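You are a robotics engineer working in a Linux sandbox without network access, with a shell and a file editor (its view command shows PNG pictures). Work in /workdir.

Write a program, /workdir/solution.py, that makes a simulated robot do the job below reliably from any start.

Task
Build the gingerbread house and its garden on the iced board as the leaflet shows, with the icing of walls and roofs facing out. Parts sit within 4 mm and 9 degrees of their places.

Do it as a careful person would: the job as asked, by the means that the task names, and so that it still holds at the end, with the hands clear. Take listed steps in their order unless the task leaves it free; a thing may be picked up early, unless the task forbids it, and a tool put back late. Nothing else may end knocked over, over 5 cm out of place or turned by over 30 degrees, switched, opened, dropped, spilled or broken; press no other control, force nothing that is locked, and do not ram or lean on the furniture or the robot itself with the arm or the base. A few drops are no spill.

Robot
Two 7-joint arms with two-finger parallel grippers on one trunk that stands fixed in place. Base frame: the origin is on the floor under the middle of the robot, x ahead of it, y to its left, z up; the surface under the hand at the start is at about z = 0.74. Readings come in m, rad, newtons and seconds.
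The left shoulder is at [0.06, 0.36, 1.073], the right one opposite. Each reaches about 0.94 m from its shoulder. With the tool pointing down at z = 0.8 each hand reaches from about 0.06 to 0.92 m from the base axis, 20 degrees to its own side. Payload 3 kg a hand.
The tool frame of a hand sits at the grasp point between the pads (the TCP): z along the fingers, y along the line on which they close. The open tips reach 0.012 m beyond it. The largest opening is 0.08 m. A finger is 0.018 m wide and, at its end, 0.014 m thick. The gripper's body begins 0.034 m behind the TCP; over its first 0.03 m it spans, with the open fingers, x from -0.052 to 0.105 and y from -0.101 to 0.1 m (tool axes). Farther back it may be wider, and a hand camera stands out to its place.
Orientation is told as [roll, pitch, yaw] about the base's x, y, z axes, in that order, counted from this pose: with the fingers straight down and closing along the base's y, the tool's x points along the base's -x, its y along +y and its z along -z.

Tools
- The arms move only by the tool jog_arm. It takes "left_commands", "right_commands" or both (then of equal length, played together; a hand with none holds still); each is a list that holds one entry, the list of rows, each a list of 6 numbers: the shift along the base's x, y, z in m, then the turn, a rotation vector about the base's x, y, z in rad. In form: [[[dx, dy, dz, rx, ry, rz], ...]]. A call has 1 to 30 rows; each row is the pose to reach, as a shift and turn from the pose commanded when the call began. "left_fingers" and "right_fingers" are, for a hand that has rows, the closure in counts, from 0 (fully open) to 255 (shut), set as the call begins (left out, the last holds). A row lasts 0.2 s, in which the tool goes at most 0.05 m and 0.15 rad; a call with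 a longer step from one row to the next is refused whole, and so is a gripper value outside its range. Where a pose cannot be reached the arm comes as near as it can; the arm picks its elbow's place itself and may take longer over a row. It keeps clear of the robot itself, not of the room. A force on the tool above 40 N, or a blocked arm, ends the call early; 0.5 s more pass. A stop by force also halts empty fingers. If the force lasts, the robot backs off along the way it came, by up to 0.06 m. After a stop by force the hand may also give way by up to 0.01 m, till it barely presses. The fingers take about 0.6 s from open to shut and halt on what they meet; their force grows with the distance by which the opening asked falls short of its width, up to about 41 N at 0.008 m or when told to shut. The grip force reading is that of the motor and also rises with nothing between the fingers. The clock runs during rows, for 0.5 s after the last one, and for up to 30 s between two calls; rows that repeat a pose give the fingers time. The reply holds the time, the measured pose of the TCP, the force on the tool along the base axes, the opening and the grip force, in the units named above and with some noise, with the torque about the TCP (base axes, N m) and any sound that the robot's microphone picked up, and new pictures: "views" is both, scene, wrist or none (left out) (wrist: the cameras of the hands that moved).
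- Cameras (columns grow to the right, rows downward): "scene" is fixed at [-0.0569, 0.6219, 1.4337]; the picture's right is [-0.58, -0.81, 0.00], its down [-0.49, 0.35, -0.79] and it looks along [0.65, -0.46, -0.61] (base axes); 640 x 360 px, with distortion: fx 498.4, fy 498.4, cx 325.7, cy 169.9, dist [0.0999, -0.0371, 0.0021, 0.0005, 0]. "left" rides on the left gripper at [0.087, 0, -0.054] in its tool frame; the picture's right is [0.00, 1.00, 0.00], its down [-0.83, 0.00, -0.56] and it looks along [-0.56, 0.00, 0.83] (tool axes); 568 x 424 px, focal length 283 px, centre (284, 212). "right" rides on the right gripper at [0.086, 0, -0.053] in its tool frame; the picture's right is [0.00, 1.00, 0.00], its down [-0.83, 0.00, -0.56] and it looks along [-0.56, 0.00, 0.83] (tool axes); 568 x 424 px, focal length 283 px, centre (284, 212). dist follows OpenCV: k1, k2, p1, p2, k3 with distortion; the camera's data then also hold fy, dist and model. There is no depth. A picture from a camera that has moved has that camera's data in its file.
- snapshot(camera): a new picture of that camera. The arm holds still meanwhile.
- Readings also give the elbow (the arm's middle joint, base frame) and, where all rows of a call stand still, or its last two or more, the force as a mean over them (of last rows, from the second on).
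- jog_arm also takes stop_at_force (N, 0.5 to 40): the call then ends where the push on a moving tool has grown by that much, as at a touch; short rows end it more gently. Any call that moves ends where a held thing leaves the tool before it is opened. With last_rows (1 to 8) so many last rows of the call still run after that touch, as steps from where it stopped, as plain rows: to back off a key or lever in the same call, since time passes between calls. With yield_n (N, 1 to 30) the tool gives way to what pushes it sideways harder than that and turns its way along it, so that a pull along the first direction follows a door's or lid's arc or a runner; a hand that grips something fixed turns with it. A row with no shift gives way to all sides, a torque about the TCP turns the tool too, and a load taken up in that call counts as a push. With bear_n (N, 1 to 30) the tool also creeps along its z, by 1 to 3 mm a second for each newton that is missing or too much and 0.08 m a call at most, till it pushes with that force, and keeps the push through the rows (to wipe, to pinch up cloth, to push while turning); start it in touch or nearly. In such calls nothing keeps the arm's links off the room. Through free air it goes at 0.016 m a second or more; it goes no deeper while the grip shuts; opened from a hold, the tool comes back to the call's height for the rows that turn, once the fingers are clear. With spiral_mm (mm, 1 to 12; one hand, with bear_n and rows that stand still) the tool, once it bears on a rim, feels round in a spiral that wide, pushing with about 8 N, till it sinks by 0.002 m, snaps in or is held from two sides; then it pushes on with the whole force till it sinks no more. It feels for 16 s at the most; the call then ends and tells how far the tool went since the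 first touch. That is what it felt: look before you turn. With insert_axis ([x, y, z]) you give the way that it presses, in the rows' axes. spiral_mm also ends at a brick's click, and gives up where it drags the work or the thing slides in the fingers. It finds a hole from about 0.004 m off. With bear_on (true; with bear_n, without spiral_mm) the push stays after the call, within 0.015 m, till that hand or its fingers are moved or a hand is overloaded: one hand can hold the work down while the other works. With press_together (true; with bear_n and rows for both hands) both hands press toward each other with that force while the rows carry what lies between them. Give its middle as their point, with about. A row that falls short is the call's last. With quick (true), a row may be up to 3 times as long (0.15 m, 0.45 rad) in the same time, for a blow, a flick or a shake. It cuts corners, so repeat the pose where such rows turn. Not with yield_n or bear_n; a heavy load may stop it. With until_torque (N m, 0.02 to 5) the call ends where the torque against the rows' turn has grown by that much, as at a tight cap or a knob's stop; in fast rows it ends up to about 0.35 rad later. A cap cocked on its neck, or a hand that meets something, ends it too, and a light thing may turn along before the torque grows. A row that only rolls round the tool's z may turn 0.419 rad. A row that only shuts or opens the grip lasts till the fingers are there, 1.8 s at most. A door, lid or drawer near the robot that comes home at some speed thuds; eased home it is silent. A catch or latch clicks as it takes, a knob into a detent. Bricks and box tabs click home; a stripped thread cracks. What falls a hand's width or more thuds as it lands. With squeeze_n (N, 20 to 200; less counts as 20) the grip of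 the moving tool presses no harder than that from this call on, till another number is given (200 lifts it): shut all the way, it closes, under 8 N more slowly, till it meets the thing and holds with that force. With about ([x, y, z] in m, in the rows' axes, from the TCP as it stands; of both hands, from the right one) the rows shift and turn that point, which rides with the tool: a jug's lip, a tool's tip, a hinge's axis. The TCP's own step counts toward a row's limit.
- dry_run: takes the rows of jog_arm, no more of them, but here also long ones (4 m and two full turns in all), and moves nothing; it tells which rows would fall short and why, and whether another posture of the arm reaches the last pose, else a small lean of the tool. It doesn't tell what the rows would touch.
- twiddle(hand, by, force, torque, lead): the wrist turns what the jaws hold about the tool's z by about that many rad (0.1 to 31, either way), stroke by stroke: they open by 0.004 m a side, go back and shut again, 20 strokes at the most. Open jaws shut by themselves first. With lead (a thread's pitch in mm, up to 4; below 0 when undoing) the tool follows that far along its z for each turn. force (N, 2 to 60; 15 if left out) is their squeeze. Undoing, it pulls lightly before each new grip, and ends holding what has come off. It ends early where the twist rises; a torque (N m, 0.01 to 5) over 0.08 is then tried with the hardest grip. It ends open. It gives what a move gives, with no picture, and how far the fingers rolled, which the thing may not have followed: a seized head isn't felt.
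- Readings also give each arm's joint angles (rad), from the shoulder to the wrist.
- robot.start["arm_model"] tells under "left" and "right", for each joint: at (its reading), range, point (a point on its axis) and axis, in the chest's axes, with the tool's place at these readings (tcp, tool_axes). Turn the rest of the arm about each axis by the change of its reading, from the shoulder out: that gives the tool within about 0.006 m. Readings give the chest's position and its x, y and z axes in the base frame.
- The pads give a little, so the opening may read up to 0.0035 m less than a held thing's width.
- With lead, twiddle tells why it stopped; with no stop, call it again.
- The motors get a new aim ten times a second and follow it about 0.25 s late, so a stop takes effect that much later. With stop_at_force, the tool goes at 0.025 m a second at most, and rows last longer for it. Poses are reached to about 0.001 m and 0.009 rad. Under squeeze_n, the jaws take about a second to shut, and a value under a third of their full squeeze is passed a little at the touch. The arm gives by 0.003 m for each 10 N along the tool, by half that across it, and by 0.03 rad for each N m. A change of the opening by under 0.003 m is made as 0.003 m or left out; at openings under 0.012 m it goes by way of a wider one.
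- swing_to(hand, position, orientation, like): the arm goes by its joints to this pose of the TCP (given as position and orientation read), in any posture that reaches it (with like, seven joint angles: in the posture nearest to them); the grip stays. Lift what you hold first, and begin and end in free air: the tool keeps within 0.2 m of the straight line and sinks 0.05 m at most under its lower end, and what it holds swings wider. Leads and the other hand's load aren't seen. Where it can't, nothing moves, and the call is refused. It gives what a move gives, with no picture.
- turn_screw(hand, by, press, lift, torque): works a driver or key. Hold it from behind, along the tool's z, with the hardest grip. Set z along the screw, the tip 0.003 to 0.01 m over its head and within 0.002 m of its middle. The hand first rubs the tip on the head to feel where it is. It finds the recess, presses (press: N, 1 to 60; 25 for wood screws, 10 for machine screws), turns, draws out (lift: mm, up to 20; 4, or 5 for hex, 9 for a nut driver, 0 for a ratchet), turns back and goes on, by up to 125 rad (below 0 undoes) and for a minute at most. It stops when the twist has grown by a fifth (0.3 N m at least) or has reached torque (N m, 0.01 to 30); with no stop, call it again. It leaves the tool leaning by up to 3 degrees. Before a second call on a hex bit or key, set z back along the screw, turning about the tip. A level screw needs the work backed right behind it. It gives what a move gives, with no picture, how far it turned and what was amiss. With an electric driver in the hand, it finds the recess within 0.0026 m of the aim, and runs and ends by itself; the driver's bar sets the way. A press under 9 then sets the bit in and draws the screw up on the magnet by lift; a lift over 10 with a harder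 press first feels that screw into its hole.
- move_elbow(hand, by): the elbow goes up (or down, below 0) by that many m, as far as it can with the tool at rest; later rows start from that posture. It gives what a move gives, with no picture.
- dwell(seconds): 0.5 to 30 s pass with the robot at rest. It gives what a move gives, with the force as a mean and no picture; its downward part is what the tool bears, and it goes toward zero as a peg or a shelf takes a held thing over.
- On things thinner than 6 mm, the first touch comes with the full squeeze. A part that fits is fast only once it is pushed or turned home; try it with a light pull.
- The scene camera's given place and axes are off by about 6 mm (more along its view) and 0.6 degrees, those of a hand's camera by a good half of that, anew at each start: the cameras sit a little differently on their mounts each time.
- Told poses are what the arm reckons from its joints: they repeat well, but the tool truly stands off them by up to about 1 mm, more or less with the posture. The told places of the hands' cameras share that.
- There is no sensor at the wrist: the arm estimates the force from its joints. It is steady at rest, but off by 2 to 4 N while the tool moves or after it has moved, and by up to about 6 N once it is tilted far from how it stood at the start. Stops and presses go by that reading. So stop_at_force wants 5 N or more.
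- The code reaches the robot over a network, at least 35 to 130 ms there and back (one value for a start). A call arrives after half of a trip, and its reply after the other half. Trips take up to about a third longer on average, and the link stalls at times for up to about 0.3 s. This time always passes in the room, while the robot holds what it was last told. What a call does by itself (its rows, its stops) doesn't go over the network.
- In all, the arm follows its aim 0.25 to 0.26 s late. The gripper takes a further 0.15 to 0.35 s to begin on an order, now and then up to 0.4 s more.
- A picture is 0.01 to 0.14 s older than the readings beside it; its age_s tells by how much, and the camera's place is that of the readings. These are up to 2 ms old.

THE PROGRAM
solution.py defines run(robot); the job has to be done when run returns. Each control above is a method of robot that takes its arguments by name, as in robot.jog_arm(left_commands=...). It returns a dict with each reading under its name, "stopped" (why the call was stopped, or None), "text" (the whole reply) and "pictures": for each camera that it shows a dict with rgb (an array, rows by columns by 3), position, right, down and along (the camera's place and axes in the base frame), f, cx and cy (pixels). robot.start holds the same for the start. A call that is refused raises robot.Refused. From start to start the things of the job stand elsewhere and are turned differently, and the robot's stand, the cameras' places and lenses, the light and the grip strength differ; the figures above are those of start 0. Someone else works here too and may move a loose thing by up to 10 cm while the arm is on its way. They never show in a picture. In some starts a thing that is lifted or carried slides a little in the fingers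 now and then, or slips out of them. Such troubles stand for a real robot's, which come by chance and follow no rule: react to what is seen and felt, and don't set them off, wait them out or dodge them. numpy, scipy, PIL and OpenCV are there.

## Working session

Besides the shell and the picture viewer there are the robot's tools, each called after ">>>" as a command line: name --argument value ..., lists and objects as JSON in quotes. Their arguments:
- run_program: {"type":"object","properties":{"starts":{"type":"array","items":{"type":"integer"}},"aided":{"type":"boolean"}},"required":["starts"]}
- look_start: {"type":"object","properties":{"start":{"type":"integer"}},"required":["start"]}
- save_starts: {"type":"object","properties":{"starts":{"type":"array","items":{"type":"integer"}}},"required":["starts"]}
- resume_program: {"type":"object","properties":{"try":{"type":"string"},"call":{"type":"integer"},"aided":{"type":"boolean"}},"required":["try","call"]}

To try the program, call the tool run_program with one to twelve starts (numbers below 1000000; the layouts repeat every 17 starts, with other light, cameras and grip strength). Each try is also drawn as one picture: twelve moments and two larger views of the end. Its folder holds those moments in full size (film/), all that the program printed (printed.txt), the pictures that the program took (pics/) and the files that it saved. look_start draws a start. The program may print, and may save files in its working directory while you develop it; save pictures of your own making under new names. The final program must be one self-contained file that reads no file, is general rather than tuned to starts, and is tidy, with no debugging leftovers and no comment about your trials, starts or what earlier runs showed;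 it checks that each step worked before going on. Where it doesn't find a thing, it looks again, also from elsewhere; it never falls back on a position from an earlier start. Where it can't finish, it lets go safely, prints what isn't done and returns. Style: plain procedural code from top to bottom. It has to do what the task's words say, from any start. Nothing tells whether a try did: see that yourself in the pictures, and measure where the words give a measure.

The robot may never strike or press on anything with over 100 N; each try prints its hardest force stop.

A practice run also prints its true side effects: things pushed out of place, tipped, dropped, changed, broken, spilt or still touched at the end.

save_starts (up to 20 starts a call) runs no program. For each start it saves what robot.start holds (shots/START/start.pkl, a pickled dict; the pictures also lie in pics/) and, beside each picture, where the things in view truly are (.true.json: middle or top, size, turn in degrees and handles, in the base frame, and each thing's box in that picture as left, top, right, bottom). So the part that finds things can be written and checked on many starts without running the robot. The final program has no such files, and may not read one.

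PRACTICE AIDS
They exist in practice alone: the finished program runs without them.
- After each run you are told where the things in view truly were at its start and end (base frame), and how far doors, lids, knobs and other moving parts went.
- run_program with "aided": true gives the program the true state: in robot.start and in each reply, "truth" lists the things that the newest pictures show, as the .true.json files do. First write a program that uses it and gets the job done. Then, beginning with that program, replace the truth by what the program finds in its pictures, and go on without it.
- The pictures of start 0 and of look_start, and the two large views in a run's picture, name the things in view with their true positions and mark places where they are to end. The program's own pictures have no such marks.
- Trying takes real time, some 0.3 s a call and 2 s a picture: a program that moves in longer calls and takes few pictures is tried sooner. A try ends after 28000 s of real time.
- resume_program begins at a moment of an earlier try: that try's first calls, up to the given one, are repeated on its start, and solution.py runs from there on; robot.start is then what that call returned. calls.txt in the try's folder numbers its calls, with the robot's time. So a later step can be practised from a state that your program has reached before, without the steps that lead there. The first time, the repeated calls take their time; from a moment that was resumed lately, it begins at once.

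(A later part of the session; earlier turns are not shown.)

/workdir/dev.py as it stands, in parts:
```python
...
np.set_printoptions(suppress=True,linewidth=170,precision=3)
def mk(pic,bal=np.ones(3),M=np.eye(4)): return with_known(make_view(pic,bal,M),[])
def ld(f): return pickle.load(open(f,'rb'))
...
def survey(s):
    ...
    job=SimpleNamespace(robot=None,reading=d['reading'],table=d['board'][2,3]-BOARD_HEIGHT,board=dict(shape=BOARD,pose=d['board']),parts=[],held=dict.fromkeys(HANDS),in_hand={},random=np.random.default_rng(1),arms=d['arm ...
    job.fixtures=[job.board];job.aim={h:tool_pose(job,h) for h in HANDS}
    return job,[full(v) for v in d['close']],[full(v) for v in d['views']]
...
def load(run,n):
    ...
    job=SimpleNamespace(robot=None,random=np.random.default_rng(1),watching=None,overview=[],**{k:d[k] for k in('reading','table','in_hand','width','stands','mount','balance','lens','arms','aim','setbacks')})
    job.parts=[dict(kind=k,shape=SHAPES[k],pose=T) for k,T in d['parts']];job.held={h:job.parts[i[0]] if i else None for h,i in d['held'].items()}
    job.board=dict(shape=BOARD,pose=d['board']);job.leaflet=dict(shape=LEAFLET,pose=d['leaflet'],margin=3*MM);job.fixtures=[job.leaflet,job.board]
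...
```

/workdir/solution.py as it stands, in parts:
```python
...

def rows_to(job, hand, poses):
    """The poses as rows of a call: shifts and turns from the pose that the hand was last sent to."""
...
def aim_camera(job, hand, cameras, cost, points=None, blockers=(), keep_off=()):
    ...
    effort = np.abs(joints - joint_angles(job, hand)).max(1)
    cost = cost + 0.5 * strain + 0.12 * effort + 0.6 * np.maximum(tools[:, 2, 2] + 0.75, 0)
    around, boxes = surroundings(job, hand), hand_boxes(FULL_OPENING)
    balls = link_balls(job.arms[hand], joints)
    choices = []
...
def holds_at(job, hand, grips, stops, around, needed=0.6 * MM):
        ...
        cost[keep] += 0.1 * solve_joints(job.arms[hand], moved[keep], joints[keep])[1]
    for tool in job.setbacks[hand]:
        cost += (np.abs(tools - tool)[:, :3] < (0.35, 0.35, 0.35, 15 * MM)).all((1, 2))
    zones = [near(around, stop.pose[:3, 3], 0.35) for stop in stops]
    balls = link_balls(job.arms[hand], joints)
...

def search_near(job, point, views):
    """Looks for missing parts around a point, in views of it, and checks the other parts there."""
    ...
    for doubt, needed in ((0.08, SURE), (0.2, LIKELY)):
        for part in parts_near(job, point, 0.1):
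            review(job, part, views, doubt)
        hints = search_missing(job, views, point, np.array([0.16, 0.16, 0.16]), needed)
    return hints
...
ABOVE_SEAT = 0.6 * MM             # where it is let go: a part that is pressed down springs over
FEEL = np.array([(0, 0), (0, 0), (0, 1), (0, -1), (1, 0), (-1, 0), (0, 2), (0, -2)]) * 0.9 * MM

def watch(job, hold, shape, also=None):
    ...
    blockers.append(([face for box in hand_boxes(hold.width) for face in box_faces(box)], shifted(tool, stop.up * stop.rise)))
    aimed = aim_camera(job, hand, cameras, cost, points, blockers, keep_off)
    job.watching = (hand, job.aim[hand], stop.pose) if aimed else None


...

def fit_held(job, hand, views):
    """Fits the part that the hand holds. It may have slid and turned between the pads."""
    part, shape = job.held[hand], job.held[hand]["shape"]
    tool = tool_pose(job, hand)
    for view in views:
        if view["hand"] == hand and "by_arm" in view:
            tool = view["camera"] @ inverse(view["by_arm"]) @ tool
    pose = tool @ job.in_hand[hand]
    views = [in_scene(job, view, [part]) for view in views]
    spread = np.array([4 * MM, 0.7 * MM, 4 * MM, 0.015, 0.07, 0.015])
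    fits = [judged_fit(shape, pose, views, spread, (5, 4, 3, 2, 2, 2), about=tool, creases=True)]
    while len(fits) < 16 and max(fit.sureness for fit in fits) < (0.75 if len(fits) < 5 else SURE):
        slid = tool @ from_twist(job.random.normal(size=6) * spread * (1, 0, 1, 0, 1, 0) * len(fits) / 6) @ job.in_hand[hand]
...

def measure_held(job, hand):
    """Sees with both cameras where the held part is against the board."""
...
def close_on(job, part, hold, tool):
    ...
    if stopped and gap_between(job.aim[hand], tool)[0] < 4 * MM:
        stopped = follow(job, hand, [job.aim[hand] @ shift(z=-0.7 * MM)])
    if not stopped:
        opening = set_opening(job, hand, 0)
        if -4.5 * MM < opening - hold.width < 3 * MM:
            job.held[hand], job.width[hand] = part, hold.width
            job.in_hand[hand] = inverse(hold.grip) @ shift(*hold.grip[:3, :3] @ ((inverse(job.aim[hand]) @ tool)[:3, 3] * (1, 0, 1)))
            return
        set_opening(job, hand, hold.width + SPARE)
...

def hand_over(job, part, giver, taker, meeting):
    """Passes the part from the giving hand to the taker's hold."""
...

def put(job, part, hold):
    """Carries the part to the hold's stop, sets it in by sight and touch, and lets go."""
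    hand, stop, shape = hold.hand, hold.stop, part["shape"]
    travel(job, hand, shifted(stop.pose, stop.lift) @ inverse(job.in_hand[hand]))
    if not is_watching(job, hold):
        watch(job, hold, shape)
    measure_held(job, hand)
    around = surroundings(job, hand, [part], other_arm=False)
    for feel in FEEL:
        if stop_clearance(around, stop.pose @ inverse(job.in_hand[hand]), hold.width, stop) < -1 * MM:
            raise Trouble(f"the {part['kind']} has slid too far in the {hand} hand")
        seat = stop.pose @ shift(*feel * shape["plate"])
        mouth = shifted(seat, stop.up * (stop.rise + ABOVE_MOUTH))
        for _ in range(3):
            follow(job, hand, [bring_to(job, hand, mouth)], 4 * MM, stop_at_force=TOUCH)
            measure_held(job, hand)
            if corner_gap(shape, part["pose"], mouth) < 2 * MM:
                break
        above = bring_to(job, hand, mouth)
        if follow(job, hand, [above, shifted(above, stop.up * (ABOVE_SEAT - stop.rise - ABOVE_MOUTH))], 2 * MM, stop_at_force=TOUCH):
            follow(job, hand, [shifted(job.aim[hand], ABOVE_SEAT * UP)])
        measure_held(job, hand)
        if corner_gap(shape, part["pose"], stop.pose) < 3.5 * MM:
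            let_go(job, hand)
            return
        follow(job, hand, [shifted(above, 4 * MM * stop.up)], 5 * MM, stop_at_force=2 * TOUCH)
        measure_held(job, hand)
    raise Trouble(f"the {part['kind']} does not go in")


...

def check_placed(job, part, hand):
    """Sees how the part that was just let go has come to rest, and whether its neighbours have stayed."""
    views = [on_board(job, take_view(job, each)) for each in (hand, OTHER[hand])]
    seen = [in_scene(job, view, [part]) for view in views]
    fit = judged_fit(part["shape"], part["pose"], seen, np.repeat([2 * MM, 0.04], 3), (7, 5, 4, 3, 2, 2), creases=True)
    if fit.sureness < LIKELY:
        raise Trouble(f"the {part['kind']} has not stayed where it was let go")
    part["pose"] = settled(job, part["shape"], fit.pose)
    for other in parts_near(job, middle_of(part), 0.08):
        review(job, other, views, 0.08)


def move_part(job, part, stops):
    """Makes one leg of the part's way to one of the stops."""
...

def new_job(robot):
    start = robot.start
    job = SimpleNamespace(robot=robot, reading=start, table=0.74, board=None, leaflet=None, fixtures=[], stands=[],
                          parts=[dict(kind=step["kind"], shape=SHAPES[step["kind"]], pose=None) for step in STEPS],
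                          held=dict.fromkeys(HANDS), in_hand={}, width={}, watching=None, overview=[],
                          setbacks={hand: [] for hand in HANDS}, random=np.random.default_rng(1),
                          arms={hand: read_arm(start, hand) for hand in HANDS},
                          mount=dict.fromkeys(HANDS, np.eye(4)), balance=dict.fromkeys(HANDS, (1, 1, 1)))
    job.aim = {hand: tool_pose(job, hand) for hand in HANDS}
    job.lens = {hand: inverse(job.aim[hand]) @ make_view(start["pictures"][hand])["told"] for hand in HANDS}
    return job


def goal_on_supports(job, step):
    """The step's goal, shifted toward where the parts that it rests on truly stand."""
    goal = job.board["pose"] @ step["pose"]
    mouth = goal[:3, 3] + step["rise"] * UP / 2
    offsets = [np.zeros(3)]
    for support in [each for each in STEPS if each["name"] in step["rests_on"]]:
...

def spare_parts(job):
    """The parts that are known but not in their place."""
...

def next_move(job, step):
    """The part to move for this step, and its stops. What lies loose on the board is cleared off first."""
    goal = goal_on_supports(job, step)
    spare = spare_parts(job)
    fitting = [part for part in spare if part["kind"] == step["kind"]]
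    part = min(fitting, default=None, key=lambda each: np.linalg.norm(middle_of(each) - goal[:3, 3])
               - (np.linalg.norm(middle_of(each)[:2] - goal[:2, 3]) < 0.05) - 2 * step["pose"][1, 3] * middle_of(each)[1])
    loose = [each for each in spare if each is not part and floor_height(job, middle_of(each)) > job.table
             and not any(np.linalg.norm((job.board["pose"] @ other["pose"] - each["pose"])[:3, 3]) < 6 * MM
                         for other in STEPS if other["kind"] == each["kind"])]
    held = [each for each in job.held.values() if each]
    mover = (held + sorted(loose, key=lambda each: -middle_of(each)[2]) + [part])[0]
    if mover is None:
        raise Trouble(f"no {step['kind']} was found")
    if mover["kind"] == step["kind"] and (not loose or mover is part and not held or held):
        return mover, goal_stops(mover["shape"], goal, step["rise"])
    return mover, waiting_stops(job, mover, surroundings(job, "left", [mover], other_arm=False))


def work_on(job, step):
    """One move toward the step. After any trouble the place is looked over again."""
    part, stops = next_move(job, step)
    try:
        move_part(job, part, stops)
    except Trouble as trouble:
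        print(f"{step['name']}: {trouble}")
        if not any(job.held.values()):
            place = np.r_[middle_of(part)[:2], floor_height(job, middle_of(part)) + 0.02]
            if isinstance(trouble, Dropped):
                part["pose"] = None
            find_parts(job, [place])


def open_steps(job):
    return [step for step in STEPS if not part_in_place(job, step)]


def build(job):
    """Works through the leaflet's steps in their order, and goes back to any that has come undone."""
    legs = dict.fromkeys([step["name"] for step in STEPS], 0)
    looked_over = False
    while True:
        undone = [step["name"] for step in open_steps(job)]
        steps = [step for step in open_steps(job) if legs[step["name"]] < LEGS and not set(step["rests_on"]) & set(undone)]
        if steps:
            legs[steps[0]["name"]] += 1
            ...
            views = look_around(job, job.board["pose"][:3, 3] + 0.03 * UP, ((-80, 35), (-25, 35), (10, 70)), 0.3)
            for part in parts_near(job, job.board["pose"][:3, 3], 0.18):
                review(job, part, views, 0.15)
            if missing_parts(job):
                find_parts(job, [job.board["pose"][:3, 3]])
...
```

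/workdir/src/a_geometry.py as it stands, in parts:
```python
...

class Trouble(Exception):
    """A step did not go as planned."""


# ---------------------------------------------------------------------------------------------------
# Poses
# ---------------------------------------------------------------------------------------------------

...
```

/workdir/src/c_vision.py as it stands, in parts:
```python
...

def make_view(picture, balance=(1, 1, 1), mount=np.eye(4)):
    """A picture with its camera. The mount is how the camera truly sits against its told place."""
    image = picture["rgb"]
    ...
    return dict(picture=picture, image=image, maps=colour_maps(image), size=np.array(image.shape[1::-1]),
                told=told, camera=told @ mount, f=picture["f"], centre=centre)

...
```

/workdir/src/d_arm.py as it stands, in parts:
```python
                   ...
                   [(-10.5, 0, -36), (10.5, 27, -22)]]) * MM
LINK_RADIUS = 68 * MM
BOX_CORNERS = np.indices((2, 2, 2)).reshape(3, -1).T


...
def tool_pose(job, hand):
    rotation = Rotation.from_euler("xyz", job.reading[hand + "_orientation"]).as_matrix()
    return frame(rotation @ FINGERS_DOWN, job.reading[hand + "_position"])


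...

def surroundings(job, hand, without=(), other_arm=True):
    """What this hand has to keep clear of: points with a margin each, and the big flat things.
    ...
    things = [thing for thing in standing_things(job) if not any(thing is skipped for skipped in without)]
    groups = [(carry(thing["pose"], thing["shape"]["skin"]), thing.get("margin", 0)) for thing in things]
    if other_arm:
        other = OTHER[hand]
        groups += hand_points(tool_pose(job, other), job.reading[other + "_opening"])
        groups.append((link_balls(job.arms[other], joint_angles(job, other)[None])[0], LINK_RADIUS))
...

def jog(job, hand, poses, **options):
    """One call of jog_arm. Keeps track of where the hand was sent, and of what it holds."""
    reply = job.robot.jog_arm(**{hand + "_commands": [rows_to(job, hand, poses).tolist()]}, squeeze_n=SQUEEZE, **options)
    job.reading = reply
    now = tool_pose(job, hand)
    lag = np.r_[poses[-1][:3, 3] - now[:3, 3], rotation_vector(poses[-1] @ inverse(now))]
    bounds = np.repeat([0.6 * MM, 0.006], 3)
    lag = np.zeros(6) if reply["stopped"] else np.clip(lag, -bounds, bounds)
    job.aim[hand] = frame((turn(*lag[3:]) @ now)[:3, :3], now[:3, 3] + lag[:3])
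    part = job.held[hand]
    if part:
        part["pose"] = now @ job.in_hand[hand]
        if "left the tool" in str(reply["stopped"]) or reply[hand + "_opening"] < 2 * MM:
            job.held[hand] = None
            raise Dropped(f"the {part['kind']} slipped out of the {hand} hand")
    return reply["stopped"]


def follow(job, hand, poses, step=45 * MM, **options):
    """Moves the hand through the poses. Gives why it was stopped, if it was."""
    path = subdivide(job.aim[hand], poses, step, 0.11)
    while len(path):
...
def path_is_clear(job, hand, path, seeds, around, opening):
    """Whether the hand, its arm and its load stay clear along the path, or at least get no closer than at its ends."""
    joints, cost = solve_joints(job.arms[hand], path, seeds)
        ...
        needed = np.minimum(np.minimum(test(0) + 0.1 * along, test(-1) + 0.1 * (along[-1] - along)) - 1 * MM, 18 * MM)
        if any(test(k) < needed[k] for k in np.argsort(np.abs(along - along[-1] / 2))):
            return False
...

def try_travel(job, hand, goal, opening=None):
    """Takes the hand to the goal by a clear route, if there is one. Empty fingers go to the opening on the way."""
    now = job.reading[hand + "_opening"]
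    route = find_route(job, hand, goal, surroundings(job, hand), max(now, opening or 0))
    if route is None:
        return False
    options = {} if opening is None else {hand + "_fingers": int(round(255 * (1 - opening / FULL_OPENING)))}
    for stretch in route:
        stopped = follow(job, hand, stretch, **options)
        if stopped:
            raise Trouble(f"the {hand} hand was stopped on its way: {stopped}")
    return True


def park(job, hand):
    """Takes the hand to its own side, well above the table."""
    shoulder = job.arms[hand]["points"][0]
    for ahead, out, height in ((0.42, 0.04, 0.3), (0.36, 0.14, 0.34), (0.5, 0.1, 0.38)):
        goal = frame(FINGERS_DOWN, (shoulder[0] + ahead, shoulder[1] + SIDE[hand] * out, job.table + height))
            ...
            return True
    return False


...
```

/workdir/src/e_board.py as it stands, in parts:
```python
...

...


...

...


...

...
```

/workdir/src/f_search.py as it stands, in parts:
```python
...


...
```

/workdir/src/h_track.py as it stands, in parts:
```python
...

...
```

```bash
cd /workdir && cp -r src bak/src2 && cat > e1.py <<'E'
from ed import *
sub('c','def make_view(picture, balance=(1, 1, 1), mount=np.eye(4)):\n    """A picture with its camera. The mount is how the camera truly sits against its told place."""',
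 'def make_view(picture, balance=(1, 1, 1)):\n    """A picture, white-balanced, with its colour maps and with its camera at the told place."""')
sub('c','told=told, camera=told @ mount, f','told=told, camera=told, f')
sub('d','''    return frame(rotation @ FINGERS_DOWN, job.reading[hand + "_position"])
''','''    return frame(rotation @ FINGERS_DOWN, job.reading[hand + "_position"] + job.bias[hand])
''')
redef('d','surroundings','''
def surroundings(job, without=(), other_than=None):
    """What a hand has to keep clear of: points with a margin each, and the big flat things.

    Where the hand is named, that includes the other arm. While a part is missing, it includes all the room
    in which that part could stand."""
    things = [thing for thing in standing_things(job) if not among(thing, without)]
    groups = [(carry(thing["pose"], thing["shape"]["skin"]), thing.get("margin", 0)) for thing in things]
    if other_than:
        other = OTHER[other_than]
        groups += hand_points(tool_pose(job, other), job.reading[other + "_opening"], HANDS_APART)
        groups.append((link_balls(job.arms[other], joint_angles(job, other)[None])[0], LINK_RADIUS))
        if job.held[other]:
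            groups.append((carry(job.held[other]["pose"], job.held[other]["shape"]["skin"]), 3 * MM))
    floor = job.table + UNSEEN_HEIGHT * bool(missing_parts(job))
    return gather(floor, groups, [thing for thing in things if thing["shape"]["radius"] > 0.15])
''')
redef('d','hand_points','''
def hand_points(pose, opening, margin=2 * MM):
    boxes = hand_boxes(opening)
    return [(carry(pose, box_points(boxes[:6], 7 * MM)), margin),
            (carry(pose, box_points(boxes[6:], 18 * MM)), margin + 10 * MM)]
''')
sub('d','LINK_RADIUS = 68 * MM\n','LINK_RADIUS = 68 * MM\nHANDS_APART = 9 * MM              # what a travelling hand keeps from the other one\n')
sub('a','''class Trouble(Exception):
    """A step did not go as planned."""
''','''class Trouble(Exception):
    """A step did not go as planned."""


def among(thing, things):
    return any(thing is each for each in things)
''')
redef('d','jog','''
def jog(job, hand, poses, **options):
    """One call of jog_arm. Keeps track of where the hand was sent, and of what it holds."""
    options[hand + "_commands"] = [rows_to(job, hand, poses).tolist()]
    try:
        job.reading = job.robot.jog_arm(squeeze_n=SQUEEZE, **options)
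    except job.robot.Refused as refusal:
        raise Trouble(f"a move of the {hand} hand was refused: {refusal}") from None
    now, stopped = tool_pose(job, hand), job.reading["stopped"]
    lag = np.r_[poses[-1][:3, 3] - now[:3, 3], rotation_vector(poses[-1] @ inverse(now))]
    bounds = np.repeat([0.6 * MM, 0.006], 3)
    lag = np.zeros(6) if stopped else np.clip(lag, -bounds, bounds)
    job.aim[hand] = frame((turn(*lag[3:]) @ now)[:3, :3], now[:3, 3] + lag[:3])
    part = job.held[hand]
    if part:
        part["pose"] = shifted(now @ job.in_hand[hand], job.sag[hand])
        if "left the tool" in str(stopped) or job.reading[hand + "_opening"] < 2 * MM:
            job.held[hand] = None
            raise Dropped(f"the {part['kind']} slipped out of the {hand} hand")
    return stopped
''')
sub('d','''    """Whether the hand, its arm and its load stay clear along the path, or at least get no closer than at its ends."""''',
'''    """Whether the hand, its arm and its load stay clear along the path. Only at its ends may they be close to a thing."""''')
sub('d','''        if any(test(k) < needed[k] for k in np.argsort(np.abs(along - along[-1] / 2))):''','''        if test(-1) < -1 * MM or any(test(k) < needed[k] for k in np.argsort(np.abs(along - along[-1] / 2))):''')
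redef('d','try_travel','''
def try_travel(job, hand, goal, opening=None):
    """Takes the hand to the goal by a clear route, if there is one. Empty fingers narrow before, or widen after."""
    now = job.reading[hand + "_opening"]
    opening = now if opening is None else opening
    route = find_route(job, hand, goal, surroundings(job, other_than=hand), min(now, opening))
    if route is None:
        return False
    if opening < now - 1 * MM:
        set_opening(job, hand, opening)
    for stretch in route:
        stopped = follow(job, hand, stretch, 30 * MM if job.held[hand] else 45 * MM)
        if stopped:
            raise Trouble(f"the {hand} hand was stopped on its way: {stopped}")
    if opening > now + 1 * MM:
        set_opening(job, hand, opening)
    return True
''')
sub('d','def follow(job, hand, poses, step=45 * MM, **options):','def follow(job, hand, poses, step, **options):')
redef('d','park','''
def park(job, hand):
    """Takes the hand to its own side, well above the table. A load stays over the table, and low."""
    shoulder = job.arms[hand]["points"][0]
    goals = [frame(FINGERS_DOWN, (shoulder[0] + ahead, shoulder[1] + SIDE[hand] * out, job.table + height))
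             for ahead, out, height in ((0.42, 0.04, 0.3), (0.36, 0.14, 0.34), (0.5, 0.1, 0.38))]
    if job.held[hand]:
        goals = [frame(rotation, carry(job.board["pose"], np.array([-0.05, SIDE[hand] * out, 0.2])))
                 for rotation in (job.aim[hand][:3, :3], FINGERS_DOWN) for out in (0.2, 0.3)]
    return any(gap_between(job.aim[hand], goal)[0] < 5 * MM or try_travel(job, hand, goal) for goal in goals)
''')
# e_board
sub('e','''    loose = [part for part in job.parts if part["pose"] is not None and not any(part is p for p in job.held.values())]
    return job.fixtures + loose
''','''    return job.fixtures + resting_parts(job)
''')
sub('e','def standing_things(job):','''def resting_parts(job):
    return [part for part in job.parts if part["pose"] is not None and not among(part, job.held.values())]


def standing_things(job):''')
redef('e','take_view','''
def take_view(job, hand):
    """A new picture from the hand's camera, once the arm is at rest."""
    jog(job, hand, job.aim[hand][None], views="wrist")
    view = make_view(job.reading["pictures"][hand], job.balance[hand])
    return dict(view, hand=hand, hands=[hand_faces(job, each) for each in HANDS],
                camera=shifted(view["told"], job.offset[hand]) @ job.mount[hand],
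                told_tool=shifted(tool_pose(job, hand), -job.bias[hand]))
''')
sub('e','''for thing in things
                                             if not any(thing is skipped for skipped in without)])''','''for thing in things
                                             if not among(thing, without)])''')
sub('e','around, boxes = surroundings(job, hand), hand_boxes(FULL_OPENING)','around = surroundings(job, other_than=hand)\n    boxes = np.concatenate([hand_boxes(0)[:6], hand_boxes(FULL_OPENING)])')
redef('e','calibrate','''
def calibrate(job, views, things, reaches):
    """Fits the hand cameras and the upright things, the board first, to the views. Gives the share of edges found.

    A camera sits off on its mount, an arm stands off its told poses, and it does so a little more in each view."""
    spread = np.array([(0.05, 0.05, 0.05, 0.001, 0.001, 0.05)] + [(0.003, 0.003, 0.001, 0.02, 0.003, 0.03)] * len(things[1:])
                      + [np.repeat(pair, 3) for pair in [(6 * MM, 0.01)] * 2 + [(0.6 * MM, 1e-6)] * 2
                         + [(0.4 * MM, 0.0007)] * len(views)])
    twists = np.zeros(spread.shape)
    mounts, offsets, sags = len(things) + np.array([0, 2, 4])
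    twists[mounts:offsets] = [to_twist(job.mount[hand]) for hand in HANDS]
    twists[offsets:sags, :3] = [job.offset[hand] for hand in HANDS]
    starts = [thing["pose"] for thing in things]
    for count, reach in enumerate(reaches):
        rows = []
        for k, view in enumerate(views):
            side = HANDS.index(view["hand"])
            view["camera"] = (shifted(view["told"], twists[offsets + side, :3]) @ from_twist(twists[sags + k])
                              @ from_twist(twists[mounts + side]))
            if count % 3 == 0:
                seen = in_scene(job, view, [job.leaflet])
                view["edges"] = [visible_edges(thing["shape"], thing["pose"], seen) for thing in things]
            for j, (thing, edges) in enumerate(zip(things, view["edges"])):
                points, gradient, misses, weights, _ = match_edges(edges, thing["pose"], view, reach)
                effect = np.zeros((len(points), *twists.shape), np.float32)
                effect[:, j] = motion_effect(points, gradient, thing["pose"])
                effect[:, mounts + side] = effect[:, sags + k] = -motion_effect(points, gradient, view["camera"])
                effect[:, offsets + side, :3] = -gradient
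                rows.append((effect.reshape(len(points), twists.size), misses, weights * edges["telling"]))
        effect, misses, weights = [np.concatenate(column) for column in zip(*rows)]
        twists += robust_solve(effect, misses, weights, twists.ravel(), spread.ravel(), max(reach / 4, 0.6)).reshape(-1, 6)
        for thing, start, twist in zip(things, starts, twists):
            thing["pose"] = start @ from_twist(twist)
    share = np.mean((weights > 0.2) & (np.abs(misses) < 1)) if len(misses) else 0
    if share > 0.4:
        job.table = things[0]["pose"][2, 3] - BOARD_HEIGHT
        for side, hand in enumerate(HANDS):
            job.mount[hand], job.offset[hand] = from_twist(twists[mounts + side]), twists[offsets + side, :3]
            tie_tool_to_camera(job, hand, [view for view in views if view["hand"] == hand])
    return share


def tie_tool_to_camera(job, hand, views):
    """Finds the camera's place on the tool, and the bias by which the tool's readings agree with the camera's."""
    if len(views) > 3:
        effect = np.vstack([np.c_[view["told_tool"][:3, :3], np.eye(3)] for view in views])
        gaps = np.concatenate([(view["told"] - view["told_tool"])[:3, 3] for view in views])
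        job.lens[hand][:3, 3], bias = np.linalg.lstsq(effect, gaps, rcond=None)[0].reshape(2, 3)
        job.aim[hand] = shifted(job.aim[hand], bias + job.offset[hand] - job.bias[hand])
        job.bias[hand] = bias + job.offset[hand]
''')
sub('e','''                board, share = calibrate(job, close, board)
                if share > 0.5:
                    job.board = dict(shape=BOARD, pose=board)
                    job.fixtures.append(job.board)
                    job.table = board[2, 3] - BOARD_HEIGHT
                    return [dict(view, camera=view["told"] @ job.mount[view["hand"]]) for view in close]
''','''                board = dict(shape=BOARD, pose=board)
                if calibrate(job, close, [board], (16, 16, 12, 12, 8, 5, 3, 2.5, 2.5)) > 0.5:
                    job.board = board
                    job.fixtures.append(board)
                    return close
''')
sub('e','close = [dict(view, **make_view(view["picture"], job.balance[view["hand"]])) for view in close]','close = [view | make_view(view["picture"], job.balance[view["hand"]]) for view in close]')
# f
sub('f','''if any(other is part for other in row):''','if among(part, row):')
sub('f','''if not any(other is member for member in row)]''','if not among(other, row)]')
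sub('f','''def settled(job, shape, pose):''','''def tracked_fit(job, shape, pose, views, spread, about, tries):
    """Fits a part that has most likely stayed at the pose. A fit farther off, by about spread, has to be clearly better."""
    stayed = judged_fit(shape, pose, views, np.minimum(spread, np.repeat([0.25 * MM, 0.003], 3)), (2.5, 2, 2),
                        about=about, creases=True)
    fits = []
    while len(fits) < tries and max(fit.sureness for fit in fits + [stayed]) < (0.88, 0.75, 0.75, 0.75, SURE)[min(len(fits), 4)]:
        start = about @ from_twist(job.random.normal(size=6) * spread * min(len(fits) / 6, 1.5)) @ inverse(about) @ pose
        fits.append(judged_fit(shape, start, views, spread, (9, 7, 5, 4, 3, 2, 2, 2), about=about, creases=True))
    moved = max(fits, key=lambda fit: fit.sureness * fit.merit, default=stayed)
    return moved if moved.sureness > stayed.sureness + 0.08 and moved.merit > stayed.merit else stayed


def settled(job, shape, pose):''')
sub('f','''    sureness = share * step_up(score[0] / (seen[0] + 0.01), -0.4, 0.3)
    return SimpleNamespace(pose=pose, sureness=sureness, views=views, evidence=evidence,
                           merit=sureness * max(score[0], 0.01) * shape["surface"][:, 6].sum())''','''    colour = step_up(score[0] / (seen[0] + 0.01), -0.4, 0.3)
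    return SimpleNamespace(pose=pose, sureness=share * colour, colour=colour, views=views, evidence=evidence,
                           merit=share * colour * max(score[0], 0.01) * shape["surface"][:, 6].sum())''')
# g
sub('g','surroundings(job, "left", [part], other_arm=False)','surroundings(job, [part])')
sub('g','''        if any(boxes_clearance(around, moving.grip @ shift(z=-back), boxes, 5 * MM) < 3 * MM for back in (0, 0.02, STAND_OFF)):
            return False''','''        for back, needed in ((0, 3 * MM), (0.02, 3 * MM), (STAND_OFF, HANDS_APART + 3 * MM)):
            if boxes_clearance(around, moving.grip @ shift(z=-back), boxes, needed) < needed:
                return False''')
# h
sub('h','standing_things(job)[len(job.fixtures):]','resting_parts(job)',0)
sub('h','''    return [part for part in resting_parts(job)
            if np.linalg''','''    return [part for part in resting_parts(job) if np.linalg''')
redef('h','on_board','''
def on_board(job, view):
    """The view with its camera set right by the board's edges, and the sag: how that moves the hand's tool."""
    spread = np.repeat([0.5 * MM, 0.001], 3)
    seen = fit_pose(BOARD, job.board["pose"], [in_scene(job, view, [job.board])], spread, (4, 3, 2, 2), view["camera"])[0]
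    change, tool = job.board["pose"] @ inverse(seen), view["told_tool"][:3, 3]
    return dict(view, camera=change @ view["camera"], sag=carry(change, tool) - tool)
''')
redef('h','review','''
def review(job, part, views, doubt):
    """Checks a resting part in the views. It gets a new pose if it has moved, and none if it is plainly not there."""
    shape, pose = part["shape"], part["pose"]
    views = best_views([in_scene(job, view, [part]) for view in views], middle_of(part), 6)
    stayed = judged_fit(shape, pose, views, np.repeat([0.3 * MM, 0.005], 3), (2.5, 2, 2))
    if stayed.sureness > SURE or stayed.evidence < 40:
        return
    starts = [pose] + [pose @ turn(x=angle * DEG) for angle in (-12, 12) if shape["plate"]]
    moved = max((refit(job, shape, start, views) for start in starts), key=lambda fit: fit.merit)
    if moved.sureness > max(SURE, stayed.sureness + 0.25) and moved.evidence > 0.7 * stayed.evidence:
        part["pose"] = settled(job, shape, moved.pose)
    elif stayed.sureness < doubt:
        part["pose"] = None
''')
redef('h','survey','''
def survey(job):
    """Finds the board, the leaflet, the racks and all parts. The plates in the racks help to calibrate the cameras."""
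    close = find_board(job)
    wide = look_over_table(job, WIDE_LOOKS)
    job.leaflet.update(pose=find_leaflet(job, close + wide[::len(WIDE_LOOKS)]), margin=3 * MM)
    job.overview = wide + close[::3]
    search_table(job)
    job.fixtures += racks_under(job, job.parts)
    calibrate(job, close + wide, [job.board] + [part for part in job.parts if is_racked(job, part)], (4, 3, 3, 2, 2, 2))
    for part in resting_parts(job):
        part["pose"] = settled(job, part["shape"], part["pose"])
    if missing_parts(job):
        find_parts(job, search_table(job))
    job.fixtures[2:] = racks_under(job, job.parts)
    job.overview = []
''')
E
python e1.py && python --version && grep -n "view | make" src/*.py
```

```text
Python 3.13.15
src/e_board.py:189:                close = [view | make_view(view["picture"], job.balance[view["hand"]]) for view in close]
```

```bash
cd /workdir && cat > e2.py <<'E'
from ed import *
sub('i','''FEEL = np.array([(0, 0), (0, 0), (0, 1), (0, -1), (1, 0), (-1, 0), (0, 2), (0, -2)]) * 0.9 * MM''',
'''FEEL = np.array([(0, 0), (0, 1), (0, -1), (1, 0), (-1, 0), (0, 0), (1, 1), (-1, -1), (1, -1), (-1, 1),
                 (0, 2), (0, -2), (2, 0), (-2, 0)]) * 0.9 * MM''')
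sub('i','''    aimed = aim_camera(job, hand, cameras, cost, points, blockers, keep_off)
    job.watching = (hand, job.aim[hand], stop.pose) if aimed else None
''','''    if not (aim_camera(job, hand, cameras, cost, points, blockers, keep_off) or park(job, hand)):
        raise Trouble(f"the {hand} hand cannot make way")
    job.watching = hand, job.aim[hand], stop.pose
''')
redef('i','fit_held','''
def fit_held(job, hand, views):
    """Fits the part that the hand holds. It may have slid and turned between the pads."""
    part, shape = job.held[hand], job.held[hand]["shape"]
    tool = shifted(tool_pose(job, hand), job.sag[hand])
    play = 1 if job.width[hand] < 7 * MM else 3
    spread = np.array([4 * MM, play * 0.3 * MM, 4 * MM, play * 0.005, 0.07, play * 0.005])
    fit = tracked_fit(job, shape, tool @ job.in_hand[hand], [in_scene(job, view, [part]) for view in views], spread, tool, 20)
    if is_doubtful(fit):
        raise Trouble(f"the {part['kind']} is not seen well in the {hand} hand")
    part["pose"], job.in_hand[hand] = fit.pose, inverse(tool) @ fit.pose
''')
redef('i','measure_held','''
def both_views(job, hand):
    return [on_board(job, take_view(job, each)) for each in (hand, OTHER[hand])]


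def measure_held(job, hand):
    """Sees with both cameras where the held part is against the board."""
    views = both_views(job, hand)
    job.sag[hand] = views[0]["sag"]
    fit_held(job, hand, views)
''')
sub('f','def settled(job, shape, pose):','''def is_doubtful(fit):
    """Whether the views speak against a fit. Few edges may stand out where a part is seen against its like."""
    return fit.sureness < 0.3 if fit.evidence > 40 else fit.colour < 0.4


def settled(job, shape, pose):''')
sub('i','if -4.5 * MM < opening - hold.width < 3 * MM:','if -3.5 * MM < opening - hold.width < 2.5 * MM:')
sub('i','''            job.held[hand], job.width[hand] = part, hold.width
            job.in_hand[hand] = inverse(hold.grip) @ shift(*hold.grip[:3, :3] @ ((inverse(job.aim[hand]) @ tool)[:3, 3] * (1, 0, 1)))
''','''            short = (inverse(tool_pose(job, hand)) @ tool)[:3, 3] * (1, 0, 1)
            job.held[hand], job.width[hand], job.sag[hand] = part, hold.width, np.zeros(3)
            job.in_hand[hand] = shifted(inverse(hold.grip), short)
''')
redef('i','take','''
def approach(job, hold, pose):
    """Takes the hand to where it waits before it grips the part at this pose, with the fingers just wide enough."""
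    spare = hold.stop.spare if hasattr(hold, "stop") else SPARE
    travel(job, hold.hand, pose @ hold.grip @ shift(z=-STAND_OFF), min(hold.width + spare, FULL_OPENING))


def take(job, part, hold):
    """Looks at the resting part from close by, grips it and lifts it."""
    hand, stop, shape = hold.hand, hold.stop, part["shape"]
    views = [in_scene(job, take_view(job, hand), [part])]
    spread = np.array([2 * MM, 2 * MM, 0.5 * MM, 0.015, 0.015, 0.03])
    fit = tracked_fit(job, shape, part["pose"], views, spread, shift(*middle_of(part)), 6)
    if is_doubtful(fit) or misfit(shape, fit.pose, part["pose"])[0] > 5 * MM:
        raise Trouble(f"the {part['kind']} is not where it was")
    change = fit.pose @ inverse(part["pose"])
    if is_round(shape):
        change = shift(*carry(change, middle_of(part)) - middle_of(part))
    part["pose"] = change @ part["pose"]
    if is_racked(job, part):
        job.stands.append(shift(*part["pose"][:2, 3], job.table + RACK_FLOOR) @ turn(z=heading_of(part["pose"])))
    close_on(job, part, hold, change @ stop.pose @ hold.grip)
    stopped = follow(job, hand, [shifted(job.aim[hand], stop.lift)], 5 * MM, stop_at_force=2 * TOUCH)
    if stopped:
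        let_go(job, hand)
        raise Trouble(f"the {part['kind']} is stuck: {stopped}")
''')
redef('i','hand_over','''
def set_down(job, hand):
    """Lowers the held part onto a free spot of the table, however it hangs in the fingers, and lets go."""
    part, around = job.held[hand], surroundings(job, other_than=hand)
    corners = carry(job.in_hand[hand], part["shape"]["corners"])
    room = np.array([[corners.min(0) - 15 * MM, corners.max(0) + (15 * MM, 15 * MM, 0)]])
    depth = max(corners[:, 2].max(), FINGER[0, 1, 2])
    for ahead, out, yaw in job.random.uniform((-0.13, 0.18, -1.5), (0.05, 0.45, 1.5), (150, 3)):
        spot = np.r_[job.board["pose"][:2, 3] + (ahead, SIDE[hand] * out), job.table + depth + 6 * MM]
        tool = frame(turn(z=yaw)[:3, :3] @ FINGERS_DOWN, spot)
        if (boxes_clearance(around, tool, np.concatenate([room, hand_boxes(job.width[hand] + SPARE)])) > 5 * MM
                and try_travel(job, hand, shifted(tool, HOVER * UP))):
            break
    follow(job, hand, [shifted(job.aim[hand], (job.table + depth - job.aim[hand][2, 3]) * UP)], 2 * MM, stop_at_force=TOUCH)
    let_go(job, hand, SPARE)


def hand_over(job, part, giver, taker, meeting):
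    """Passes the part from the giving hand to the taker's hold."""
    park(job, taker.hand)
    travel(job, giver, meeting @ inverse(job.in_hand[giver]))
    approach(job, taker, meeting)
    job.sag[giver] = np.zeros(3)
    fit_held(job, giver, [take_view(job, hand) for hand in (giver, taker.hand)])
    if not hands_fit_together(SimpleNamespace(grip=inverse(job.in_hand[giver]), width=job.width[giver]), taker):
        raise Trouble(f"the {part['kind']} has slid in the {giver} hand")
    close_on(job, part, taker, part["pose"] @ taker.grip)
    let_go(job, giver, SPARE)
    park(job, giver)
''')
redef('i','put','''
def put(job, part, hold):
    """Carries the part to the hold's stop, sets it in by sight and touch, and lets go."""
    hand, stop, shape = hold.hand, hold.stop, part["shape"]
    travel(job, hand, shifted(stop.pose, stop.lift) @ inverse(job.in_hand[hand]))
    if not is_watching(job, hold):
        watch(job, hold, shape)
    measure_held(job, hand)
    around, drop = surroundings(job, [part]), stop.up * (stop.rise + ABOVE_MOUTH)
    for feel in FEEL @ turn(z=-heading_of(stop.pose))[:2, :3]:
        if stop_clearance(around, stop.pose @ inverse(job.in_hand[hand]), hold.width, stop) < -1 * MM:
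            raise Trouble(f"the {part['kind']} has slid too far in the {hand} hand")
        mouth = shifted(stop.pose, drop + feel)
        for _ in range(3):
            follow(job, hand, [bring_to(job, hand, mouth)], 4 * MM, stop_at_force=TOUCH)
            measure_held(job, hand)
            if corner_gap(shape, part["pose"], mouth) < 2 * MM:
                break
        above = bring_to(job, hand, mouth)
        if follow(job, hand, [above, shifted(above, ABOVE_SEAT * stop.up - drop)], 2 * MM, stop_at_force=TOUCH):
            follow(job, hand, [shifted(job.aim[hand], ABOVE_SEAT * UP)], 2 * MM)
        measure_held(job, hand)
        if corner_gap(shape, part["pose"], stop.pose) < 3.5 * MM:
            let_go(job, hand)
            return
        follow(job, hand, [shifted(above, 2 * MM * stop.up)], 5 * MM, stop_at_force=2 * TOUCH)
    review_around(job, stop.pose[:3, 3], both_views(job, hand))
    raise Trouble(f"the {part['kind']} does not go in")
''')
sub('i','''stopped = follow(job, hand, [job.aim[hand] @ shift(z=-0.7 * MM)])''','''stopped = follow(job, hand, [job.aim[hand] @ shift(z=-0.7 * MM)], 2 * MM)''')
redef('i','check_placed','''
def check_placed(job, part, hand):
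    """Sees how the part that was just let go has come to rest, and whether its neighbours have stayed."""
    views = both_views(job, hand)
    fit = tracked_fit(job, part["shape"], part["pose"], [in_scene(job, view, [part]) for view in views],
                      np.repeat([2 * MM, 0.04], 3), shift(*middle_of(part)), 8)
    if is_doubtful(fit):
        raise Trouble(f"the {part['kind']} has not stayed where it was let go")
    part["pose"] = settled(job, part["shape"], fit.pose)
    review_around(job, middle_of(part), views)
''')
redef('i','move_part','''
def move_part(job, part, plan):
    """Makes one leg of the part's way. Holds and viewpoints that led to trouble are noted as setbacks."""
    hand = plan.first.hand
    try:
        if not job.held[hand]:
            approach(job, plan.first, plan.first.stop.pose)
            if plan.last:
                watch(job, plan.last, part["shape"], plan.first)
            elif not park(job, OTHER[hand]):
                raise Trouble(f"the {OTHER[hand]} hand cannot make way")
            take(job, part, plan.first)
        if plan.last:
            put(job, part, plan.last)
            check_placed(job, part, hand)
        else:
            hand_over(job, part, hand, plan.taker, plan.meeting)
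    except Trouble:
        job.setbacks[hand] += [hold.stop.pose @ hold.grip for hold in (plan.first, plan.last) if hasattr(hold, "stop")]
        job.setbacks[OTHER[hand]].append(job.aim[OTHER[hand]])
        job.watching = None
        raise
''')
sub('h','def search_near(job, point, views):','''def review_around(job, point, views, doubt=0.08):
    for part in parts_near(job, point, 0.1):
        review(job, part, views, doubt)


def search_near(job, point, views):''')
sub('h','''        for part in parts_near(job, point, 0.1):
            review(job, part, views, doubt)
        hints''','''        review_around(job, point, views, doubt)
        hints''')
sub('g','''    for tool in job.setbacks[hand]:
        cost += (np.abs(tools - tool)[:, :3] < (0.35, 0.35, 0.35, 15 * MM)).all((1, 2))
''','''    cost += setbacks_at(job, hand, tools, 15 * MM)
''')
sub('d','def rows_to(job, hand, poses):','''def setbacks_at(job, hand, tools, radius):
    """For each pose of the tool, how often things have gone wrong with the hand about there."""
    return sum((np.abs(tools - tool)[:, :3] < (0.35, 0.35, 0.35, radius)).all((1, 2)) for tool in job.setbacks[hand])


def rows_to(job, hand, poses):''')
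sub('e','''0.6 * np.maximum(tools[:, 2, 2] + 0.75, 0)
''','''0.6 * np.maximum(tools[:, 2, 2] + 0.75, 0)
    cost += 0.5 * setbacks_at(job, hand, tools, 0.1)
''')
redef('z','new_job','''
def new_job(robot):
    """All that the program knows, at the start."""
    def each_hand(make):
        return {hand: make(hand) for hand in HANDS}

    start = robot.start
    job = SimpleNamespace(robot=robot, reading=start, random=np.random.default_rng(1), table=0.74,
                          board=None, leaflet=None, fixtures=[], stands=[], overview=[], watching=None,
                          parts=[dict(kind=step["kind"], shape=SHAPES[step["kind"]], pose=None) for step in STEPS],
                          held=dict.fromkeys(HANDS), in_hand={}, width={}, sag={},
                          setbacks=each_hand(lambda hand: []), arms=each_hand(lambda hand: read_arm(start, hand)),
                          mount=dict.fromkeys(HANDS, np.eye(4)), offset=dict.fromkeys(HANDS, np.zeros(3)),
                          bias=dict.fromkeys(HANDS, np.zeros(3)), balance=dict.fromkeys(HANDS, (1, 1, 1)))
    job.aim = each_hand(lambda hand: tool_pose(job, hand))
    job.lens = each_hand(lambda hand: inverse(job.aim[hand]) @ make_view(start["pictures"][hand])["told"])
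    return job
''')
redef('z','spare_parts','''
def is_stray(job, part):
    """Whether a part lies on the board, but not at or next to a place for its kind."""
    return floor_height(job, middle_of(part)) > job.table and not any(
        misfit(part["shape"], part["pose"], job.board["pose"] @ step["pose"])[0] < 8 * MM
        for step in STEPS if step["kind"] == part["kind"])
''')
redef('z','next_move','''
def next_move(job, step):
    """The part to move for this step, and its stops. What lies astray on the board is cleared off first."""
    goal = goal_on_supports(job, step)
    placed = [part_in_place(job, each) for each in STEPS]
    spare = [part for part in resting_parts(job) if not among(part, placed)]
    held = [part for part in job.held.values() if part]
    strays = sorted((part for part in spare if is_stray(job, part)), key=lambda part: -middle_of(part)[2])
    fitting = sorted((part for part in spare if part["kind"] == step["kind"]),
                     key=lambda part: np.linalg.norm(middle_of(part) - goal[:3, 3]))
    if not held + strays + fitting:
        raise Trouble(f"no {step['kind']} was found")
    part = (held + strays + fitting)[0]
    if part["kind"] == step["kind"] and all(stray is part for stray in strays):
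        return part, goal_stops(part["shape"], goal, step["rise"])
    return part, waiting_stops(job, part, surroundings(job, [part]))
''')
redef('z','work_on','''
def work_on(job, step):
    """One move toward the step. After any trouble the place is looked over again."""
    if missing_parts(job) and not any(job.held.values()):
        find_parts(job, [job.board["pose"][:3, 3]])
    part, stops = next_move(job, step)
    plan = find_plan(job, part, stops)
    try:
        if plan is None:
            empty_hands(job)
            raise Trouble(f"no way was found to move the {part['kind']}")
        move_part(job, part, plan)
    except Trouble as trouble:
        print(f"{step['name']}: {trouble}")
        if not any(job.held.values()):
            place = np.r_[middle_of(part)[:2], floor_height(job, middle_of(part)) + 0.02]
            if isinstance(trouble, Dropped):
                part["pose"] = None
            find_parts(job, [place])


def empty_hands(job):
    for hand in HANDS:
        if job.held[hand]:
            set_down(job, hand)
''')
sub('z','''            for part in parts_near(job, job.board["pose"][:3, 3], 0.18):
                review(job, part, views, 0.15)
''','''            for part in resting_parts(job):
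                review(job, part, views, 0.15)
''')
redef('z','run','''
def run(robot):
    job = new_job(robot)
    for stages in ((survey, build), (empty_hands,), (clear_hands,)):
        try:
            for stage in stages:
                stage(job)
        except Trouble as trouble:
            print(trouble)
    undone = [step["name"] for step in (open_steps(job) if job.board else STEPS)]
    print("Not done: " + ", ".join(undone) if undone else "The house and its garden are built.")
''')
sub('z','def open_steps(job):','''def clear_hands(job):
    for hand in HANDS + HANDS[:1]:
        park(job, hand)


def open_steps(job):''')
# dev side
sub('tail_log.py',"mount=job.mount,","mount=job.mount,offset=job.offset,bias=job.bias,sag=dict(job.sag),")
sub('tail_log.py',"not in('image','maps','depth','known','gains')","not in('image','maps','depth','known','gains','edges')")
s=open('tail_log.py').read()
a=s.index('def _held(');b=s.index('LAST=[None]')
s=s[:a]+'''def _hb(job,hand,views): PRE[0]=shifted(tool_pose(job,hand),job.sag[hand])@job.in_hand[hand]
def _held(r,t,job,hand,views):
    p=job.held[hand];fit=TR[0];dump('held',job,views,hand=hand,fit=fit.pose,start=PRE[0])
    g=GOAL[0] if GOAL[0] is not None else fit.pose
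    log(f"  held s{fit.sureness:.2f} n{fit.evidence} {TR[1]} ch",rel(fit.pose,PRE[0]),'goal',rel(fit.pose,nearest_twin(p['shape'],fit.pose,g)),tru(job,p,fit.pose))
PRE=[None];TR=[None,None,None];ALL=[]
wrap('fit_held',_hb,_held)
def _tr(r,t,job,shape,pose,*a): TR[:]=r,('stay' if r is ALL[0] else f'MOVED from {ALL[0].sureness:.2f}')+f'/{len(ALL)}',pose;LAST[0]=(r,pose)
wrap('tracked_fit',lambda *a:ALL.clear(),_tr)
'''+s[b:]
s=s.replace("lambda r,t,shape,pose,*a,**k:LAST.__setitem__(0,(r,pose)))","lambda r,t,shape,pose,*a,**k:(LAST.__setitem__(0,(r,pose)),ALL.append(r) if len(ALL)<30 else 0))")
s=s.replace('''log(f"  grip s{r.sureness:.2f} n{r.evidence}"''','''log(f"  grip s{r.sureness:.2f} c{r.colour:.1f} n{r.evidence} {TR[1]}"''')
s=s.replace("log('  PLACED',part['kind'],","log('  PLACED',part['kind'],f's{TR[0].sureness:.2f} n{TR[0].evidence} {TR[1]}',")
s=s.replace("wrap('search',","wrap('calibrate',lambda job,views,things,r:len(things)>1 and dump('calib',job,views),lambda r,t,job,views,things,re:log('  CALIB',f'{r:.2f} {t:.0f}s',tw(things[0]['pose']),[(tw(job.mount[h]),(job.offset[h]*1000).round(1),(job.bias[h]*1000).round(1)) for h in HANDS]))\nwrap('search',")
open('tail_log.py','w').write(s)
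sub('dev.py',"    job.parts=[dict(kind=k,shape=SHAPES[k],pose=T) for k,T in d['parts']]","    for k in('offset','bias','sag'): setattr(job,k,d.get(k,{h:np.zeros(3) for h in HANDS}))\n    job.parts=[dict(kind=k,shape=SHAPES[k],pose=T) for k,T in d['parts']]")
sub('dev.py',"make_view(pic,bal,M),[])","make_view(pic,bal),[])")
sub('dev.py',"job.fixtures=[job.board];job.aim=","job.bias={h:np.zeros(3) for h in HANDS};job.offset=dict(job.bias);job.fixtures=[job.board];job.aim=")
E
python e2.py && grep -n "other_arm\|surroundings(\|follow(job" src/*.py | grep -v "MM" ; cat > lint.py <<'E'
import ast,builtins,sys,symtable
s=open('solution.py').read();t=symtable.symtable(s,'s','exec');g={x.get_name() for x in t.get_symbols() if x.is_assigned() or x.is_imported() or x.is_namespace()}
used=set()
def walk(t):
    for x in t.get_symbols():
        if x.is_global() and x.is_referenced():
            used.add(x.get_name())
            if x.get_name() not in g and not hasattr(builtins,x.get_name()): print('undefined',x.get_name(),t.get_name())
        elif t.get_type().name=='FUNCTION' and x.is_local() and not x.is_referenced() and x.get_name()!='_' and not any(x.get_name() in [y.get_name() for y in c.get_symbols()] for c in t.get_children()): print('unused local',x.get_name(),t.get_name())
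    for c in t.get_children(): walk(c)
walk(t);print('unused globals',g-used-{x.get_name() for x in t.get_symbols() if x.is_referenced()})
print('long',[i+1 for i,l in enumerate(s.splitlines()) if len(l)>125])
E
python build.py && python lint.py
```

```text
src/d_arm.py:111:def surroundings(job, without=(), other_than=None):
src/d_arm.py:212:def follow(job, hand, poses, step, **options):
src/d_arm.py:303:    route = find_route(job, hand, goal, surroundings(job, other_than=hand), min(now, opening))
src/e_board.py:57:    around = surroundings(job, other_than=hand)
src/g_plan.py:263:    around = surroundings(job, [part])
src/i_work.py:120:    part, around = job.held[hand], surroundings(job, other_than=hand)
src/i_work.py:165:    around, drop = surroundings(job, [part]), stop.up * (stop.rise + ABOVE_MOUTH)
src/z_main.py:59:    return part, waiting_stops(job, part, surroundings(job, [part]))
2220 lines
unused local .0 genexpr
unused local axis prism_faces
unused local .0 genexpr
unused local spacing make_shape
unused local radius arch
unused local z arch
unused local scale pixel_index
unused local .0 genexpr
unused local creases fit_pose
unused local spacing box_points
unused local without surroundings
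unused local .0 genexpr
unused local .0 genexpr
unused local lowest find_route
unused local shoulder park
unused local .0 genexpr
unused local without in_scene
unused local job hidden_share
unused local .0 genexpr
unused local .0 genexpr
unused local model spot_board
unused local .0 genexpr
unused local seen calibrate
unused local points find_leaflet
unused local inward find_leaflet
unused local step find_leaflet
unused local cloud best_views
unused local .0 genexpr
unused local centre search
unused local own grips_of
unused local goal goal_stops
unused local rise goal_stops
unused local falls goal_stops
unused local rest waiting_stops
unused local body waiting_stops
unused local loose waiting_stops
unused local tool stop_clearance
unused local wide stop_clearance
unused local shut stop_clearance
unused local around holds_at
unused local tool find_meeting
unused local .0 genexpr
unused local .0 genexpr
unused local hand by_passing_twice
unused local .0 genexpr
unused local grips find_plan
unused local point parts_near
unused local radius parts_near
unused local .0 genexpr
unused local point look_around
unused local distance look_around
unused local .0 genexpr
unused local job both_views
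unused local make each_hand
unused local hand lambda
unused local .0 genexpr
unused local placed next_move
unused local .0 genexpr
unused local .0 genexpr
unused local .0 genexpr
unused local job open_steps
unused local undone build
unused globals {'rays_through', 'run'}
long [343, 864, 1283, 1309, 1332, 1629, 1657, 1699, 1713, 1743, 1894, 1911]
```

```bash
cd /workdir && python - <<'E'
from ed import *
redef('c','rays_through','')
s=open('lint.py').read();s=s[:s.index("        elif t.get_type")]+s[s.index("    for c in t.get_children(): walk"):];open('lint.py','w').write(s)
sub('tail_log.py',"    log('STEP',step['name'])","    if time.time()-T0>globals().get('CAP',9999): log('CAP');raise SystemError('cap')\n    log('STEP',step['name'])")
sub('tail_log.py',"def _wo(","T0=time.time()\ndef _wo(")
E
echo "CAP=2700" > cfg.py; python build.py cfg.py tail_log.py && python lint.py; sed -n 1,22p src/c_vision.py
```

```text
2317 lines
unused globals {'json', 'CAP'}
long [343, 859, 1278, 1304, 1327, 1624, 1652, 1694, 1708, 1738, 1889, 1906, 2228, 2229, 2235, 2246, 2261, 2265, 2272, 2275, 2282, 2283, 2285, 2290, 2291, 2292, 2293, 2294, 2317]
# ---------------------------------------------------------------------------------------------------
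# Pictures
# ---------------------------------------------------------------------------------------------------

COLOURS = ["", "any", "white", "brown", "green", "red", "yellow"]


def project(view, points):
    local = carry(inverse(view["camera"]), points)
    return local[..., :2] / np.maximum(local[..., 2:], 5 * MM) * view["f"] + view["centre"]


def sample(image, pixels):
    """The image at these pixels, an array with two leading axes."""
    return cv2.remap(image, np.ascontiguousarray(pixels, np.float32), None, cv2.INTER_LINEAR,
                     borderMode=cv2.BORDER_REPLICATE)


def step_up(values, low, high):
    return np.clip((values - low) / (high - low), 0, 1)
```

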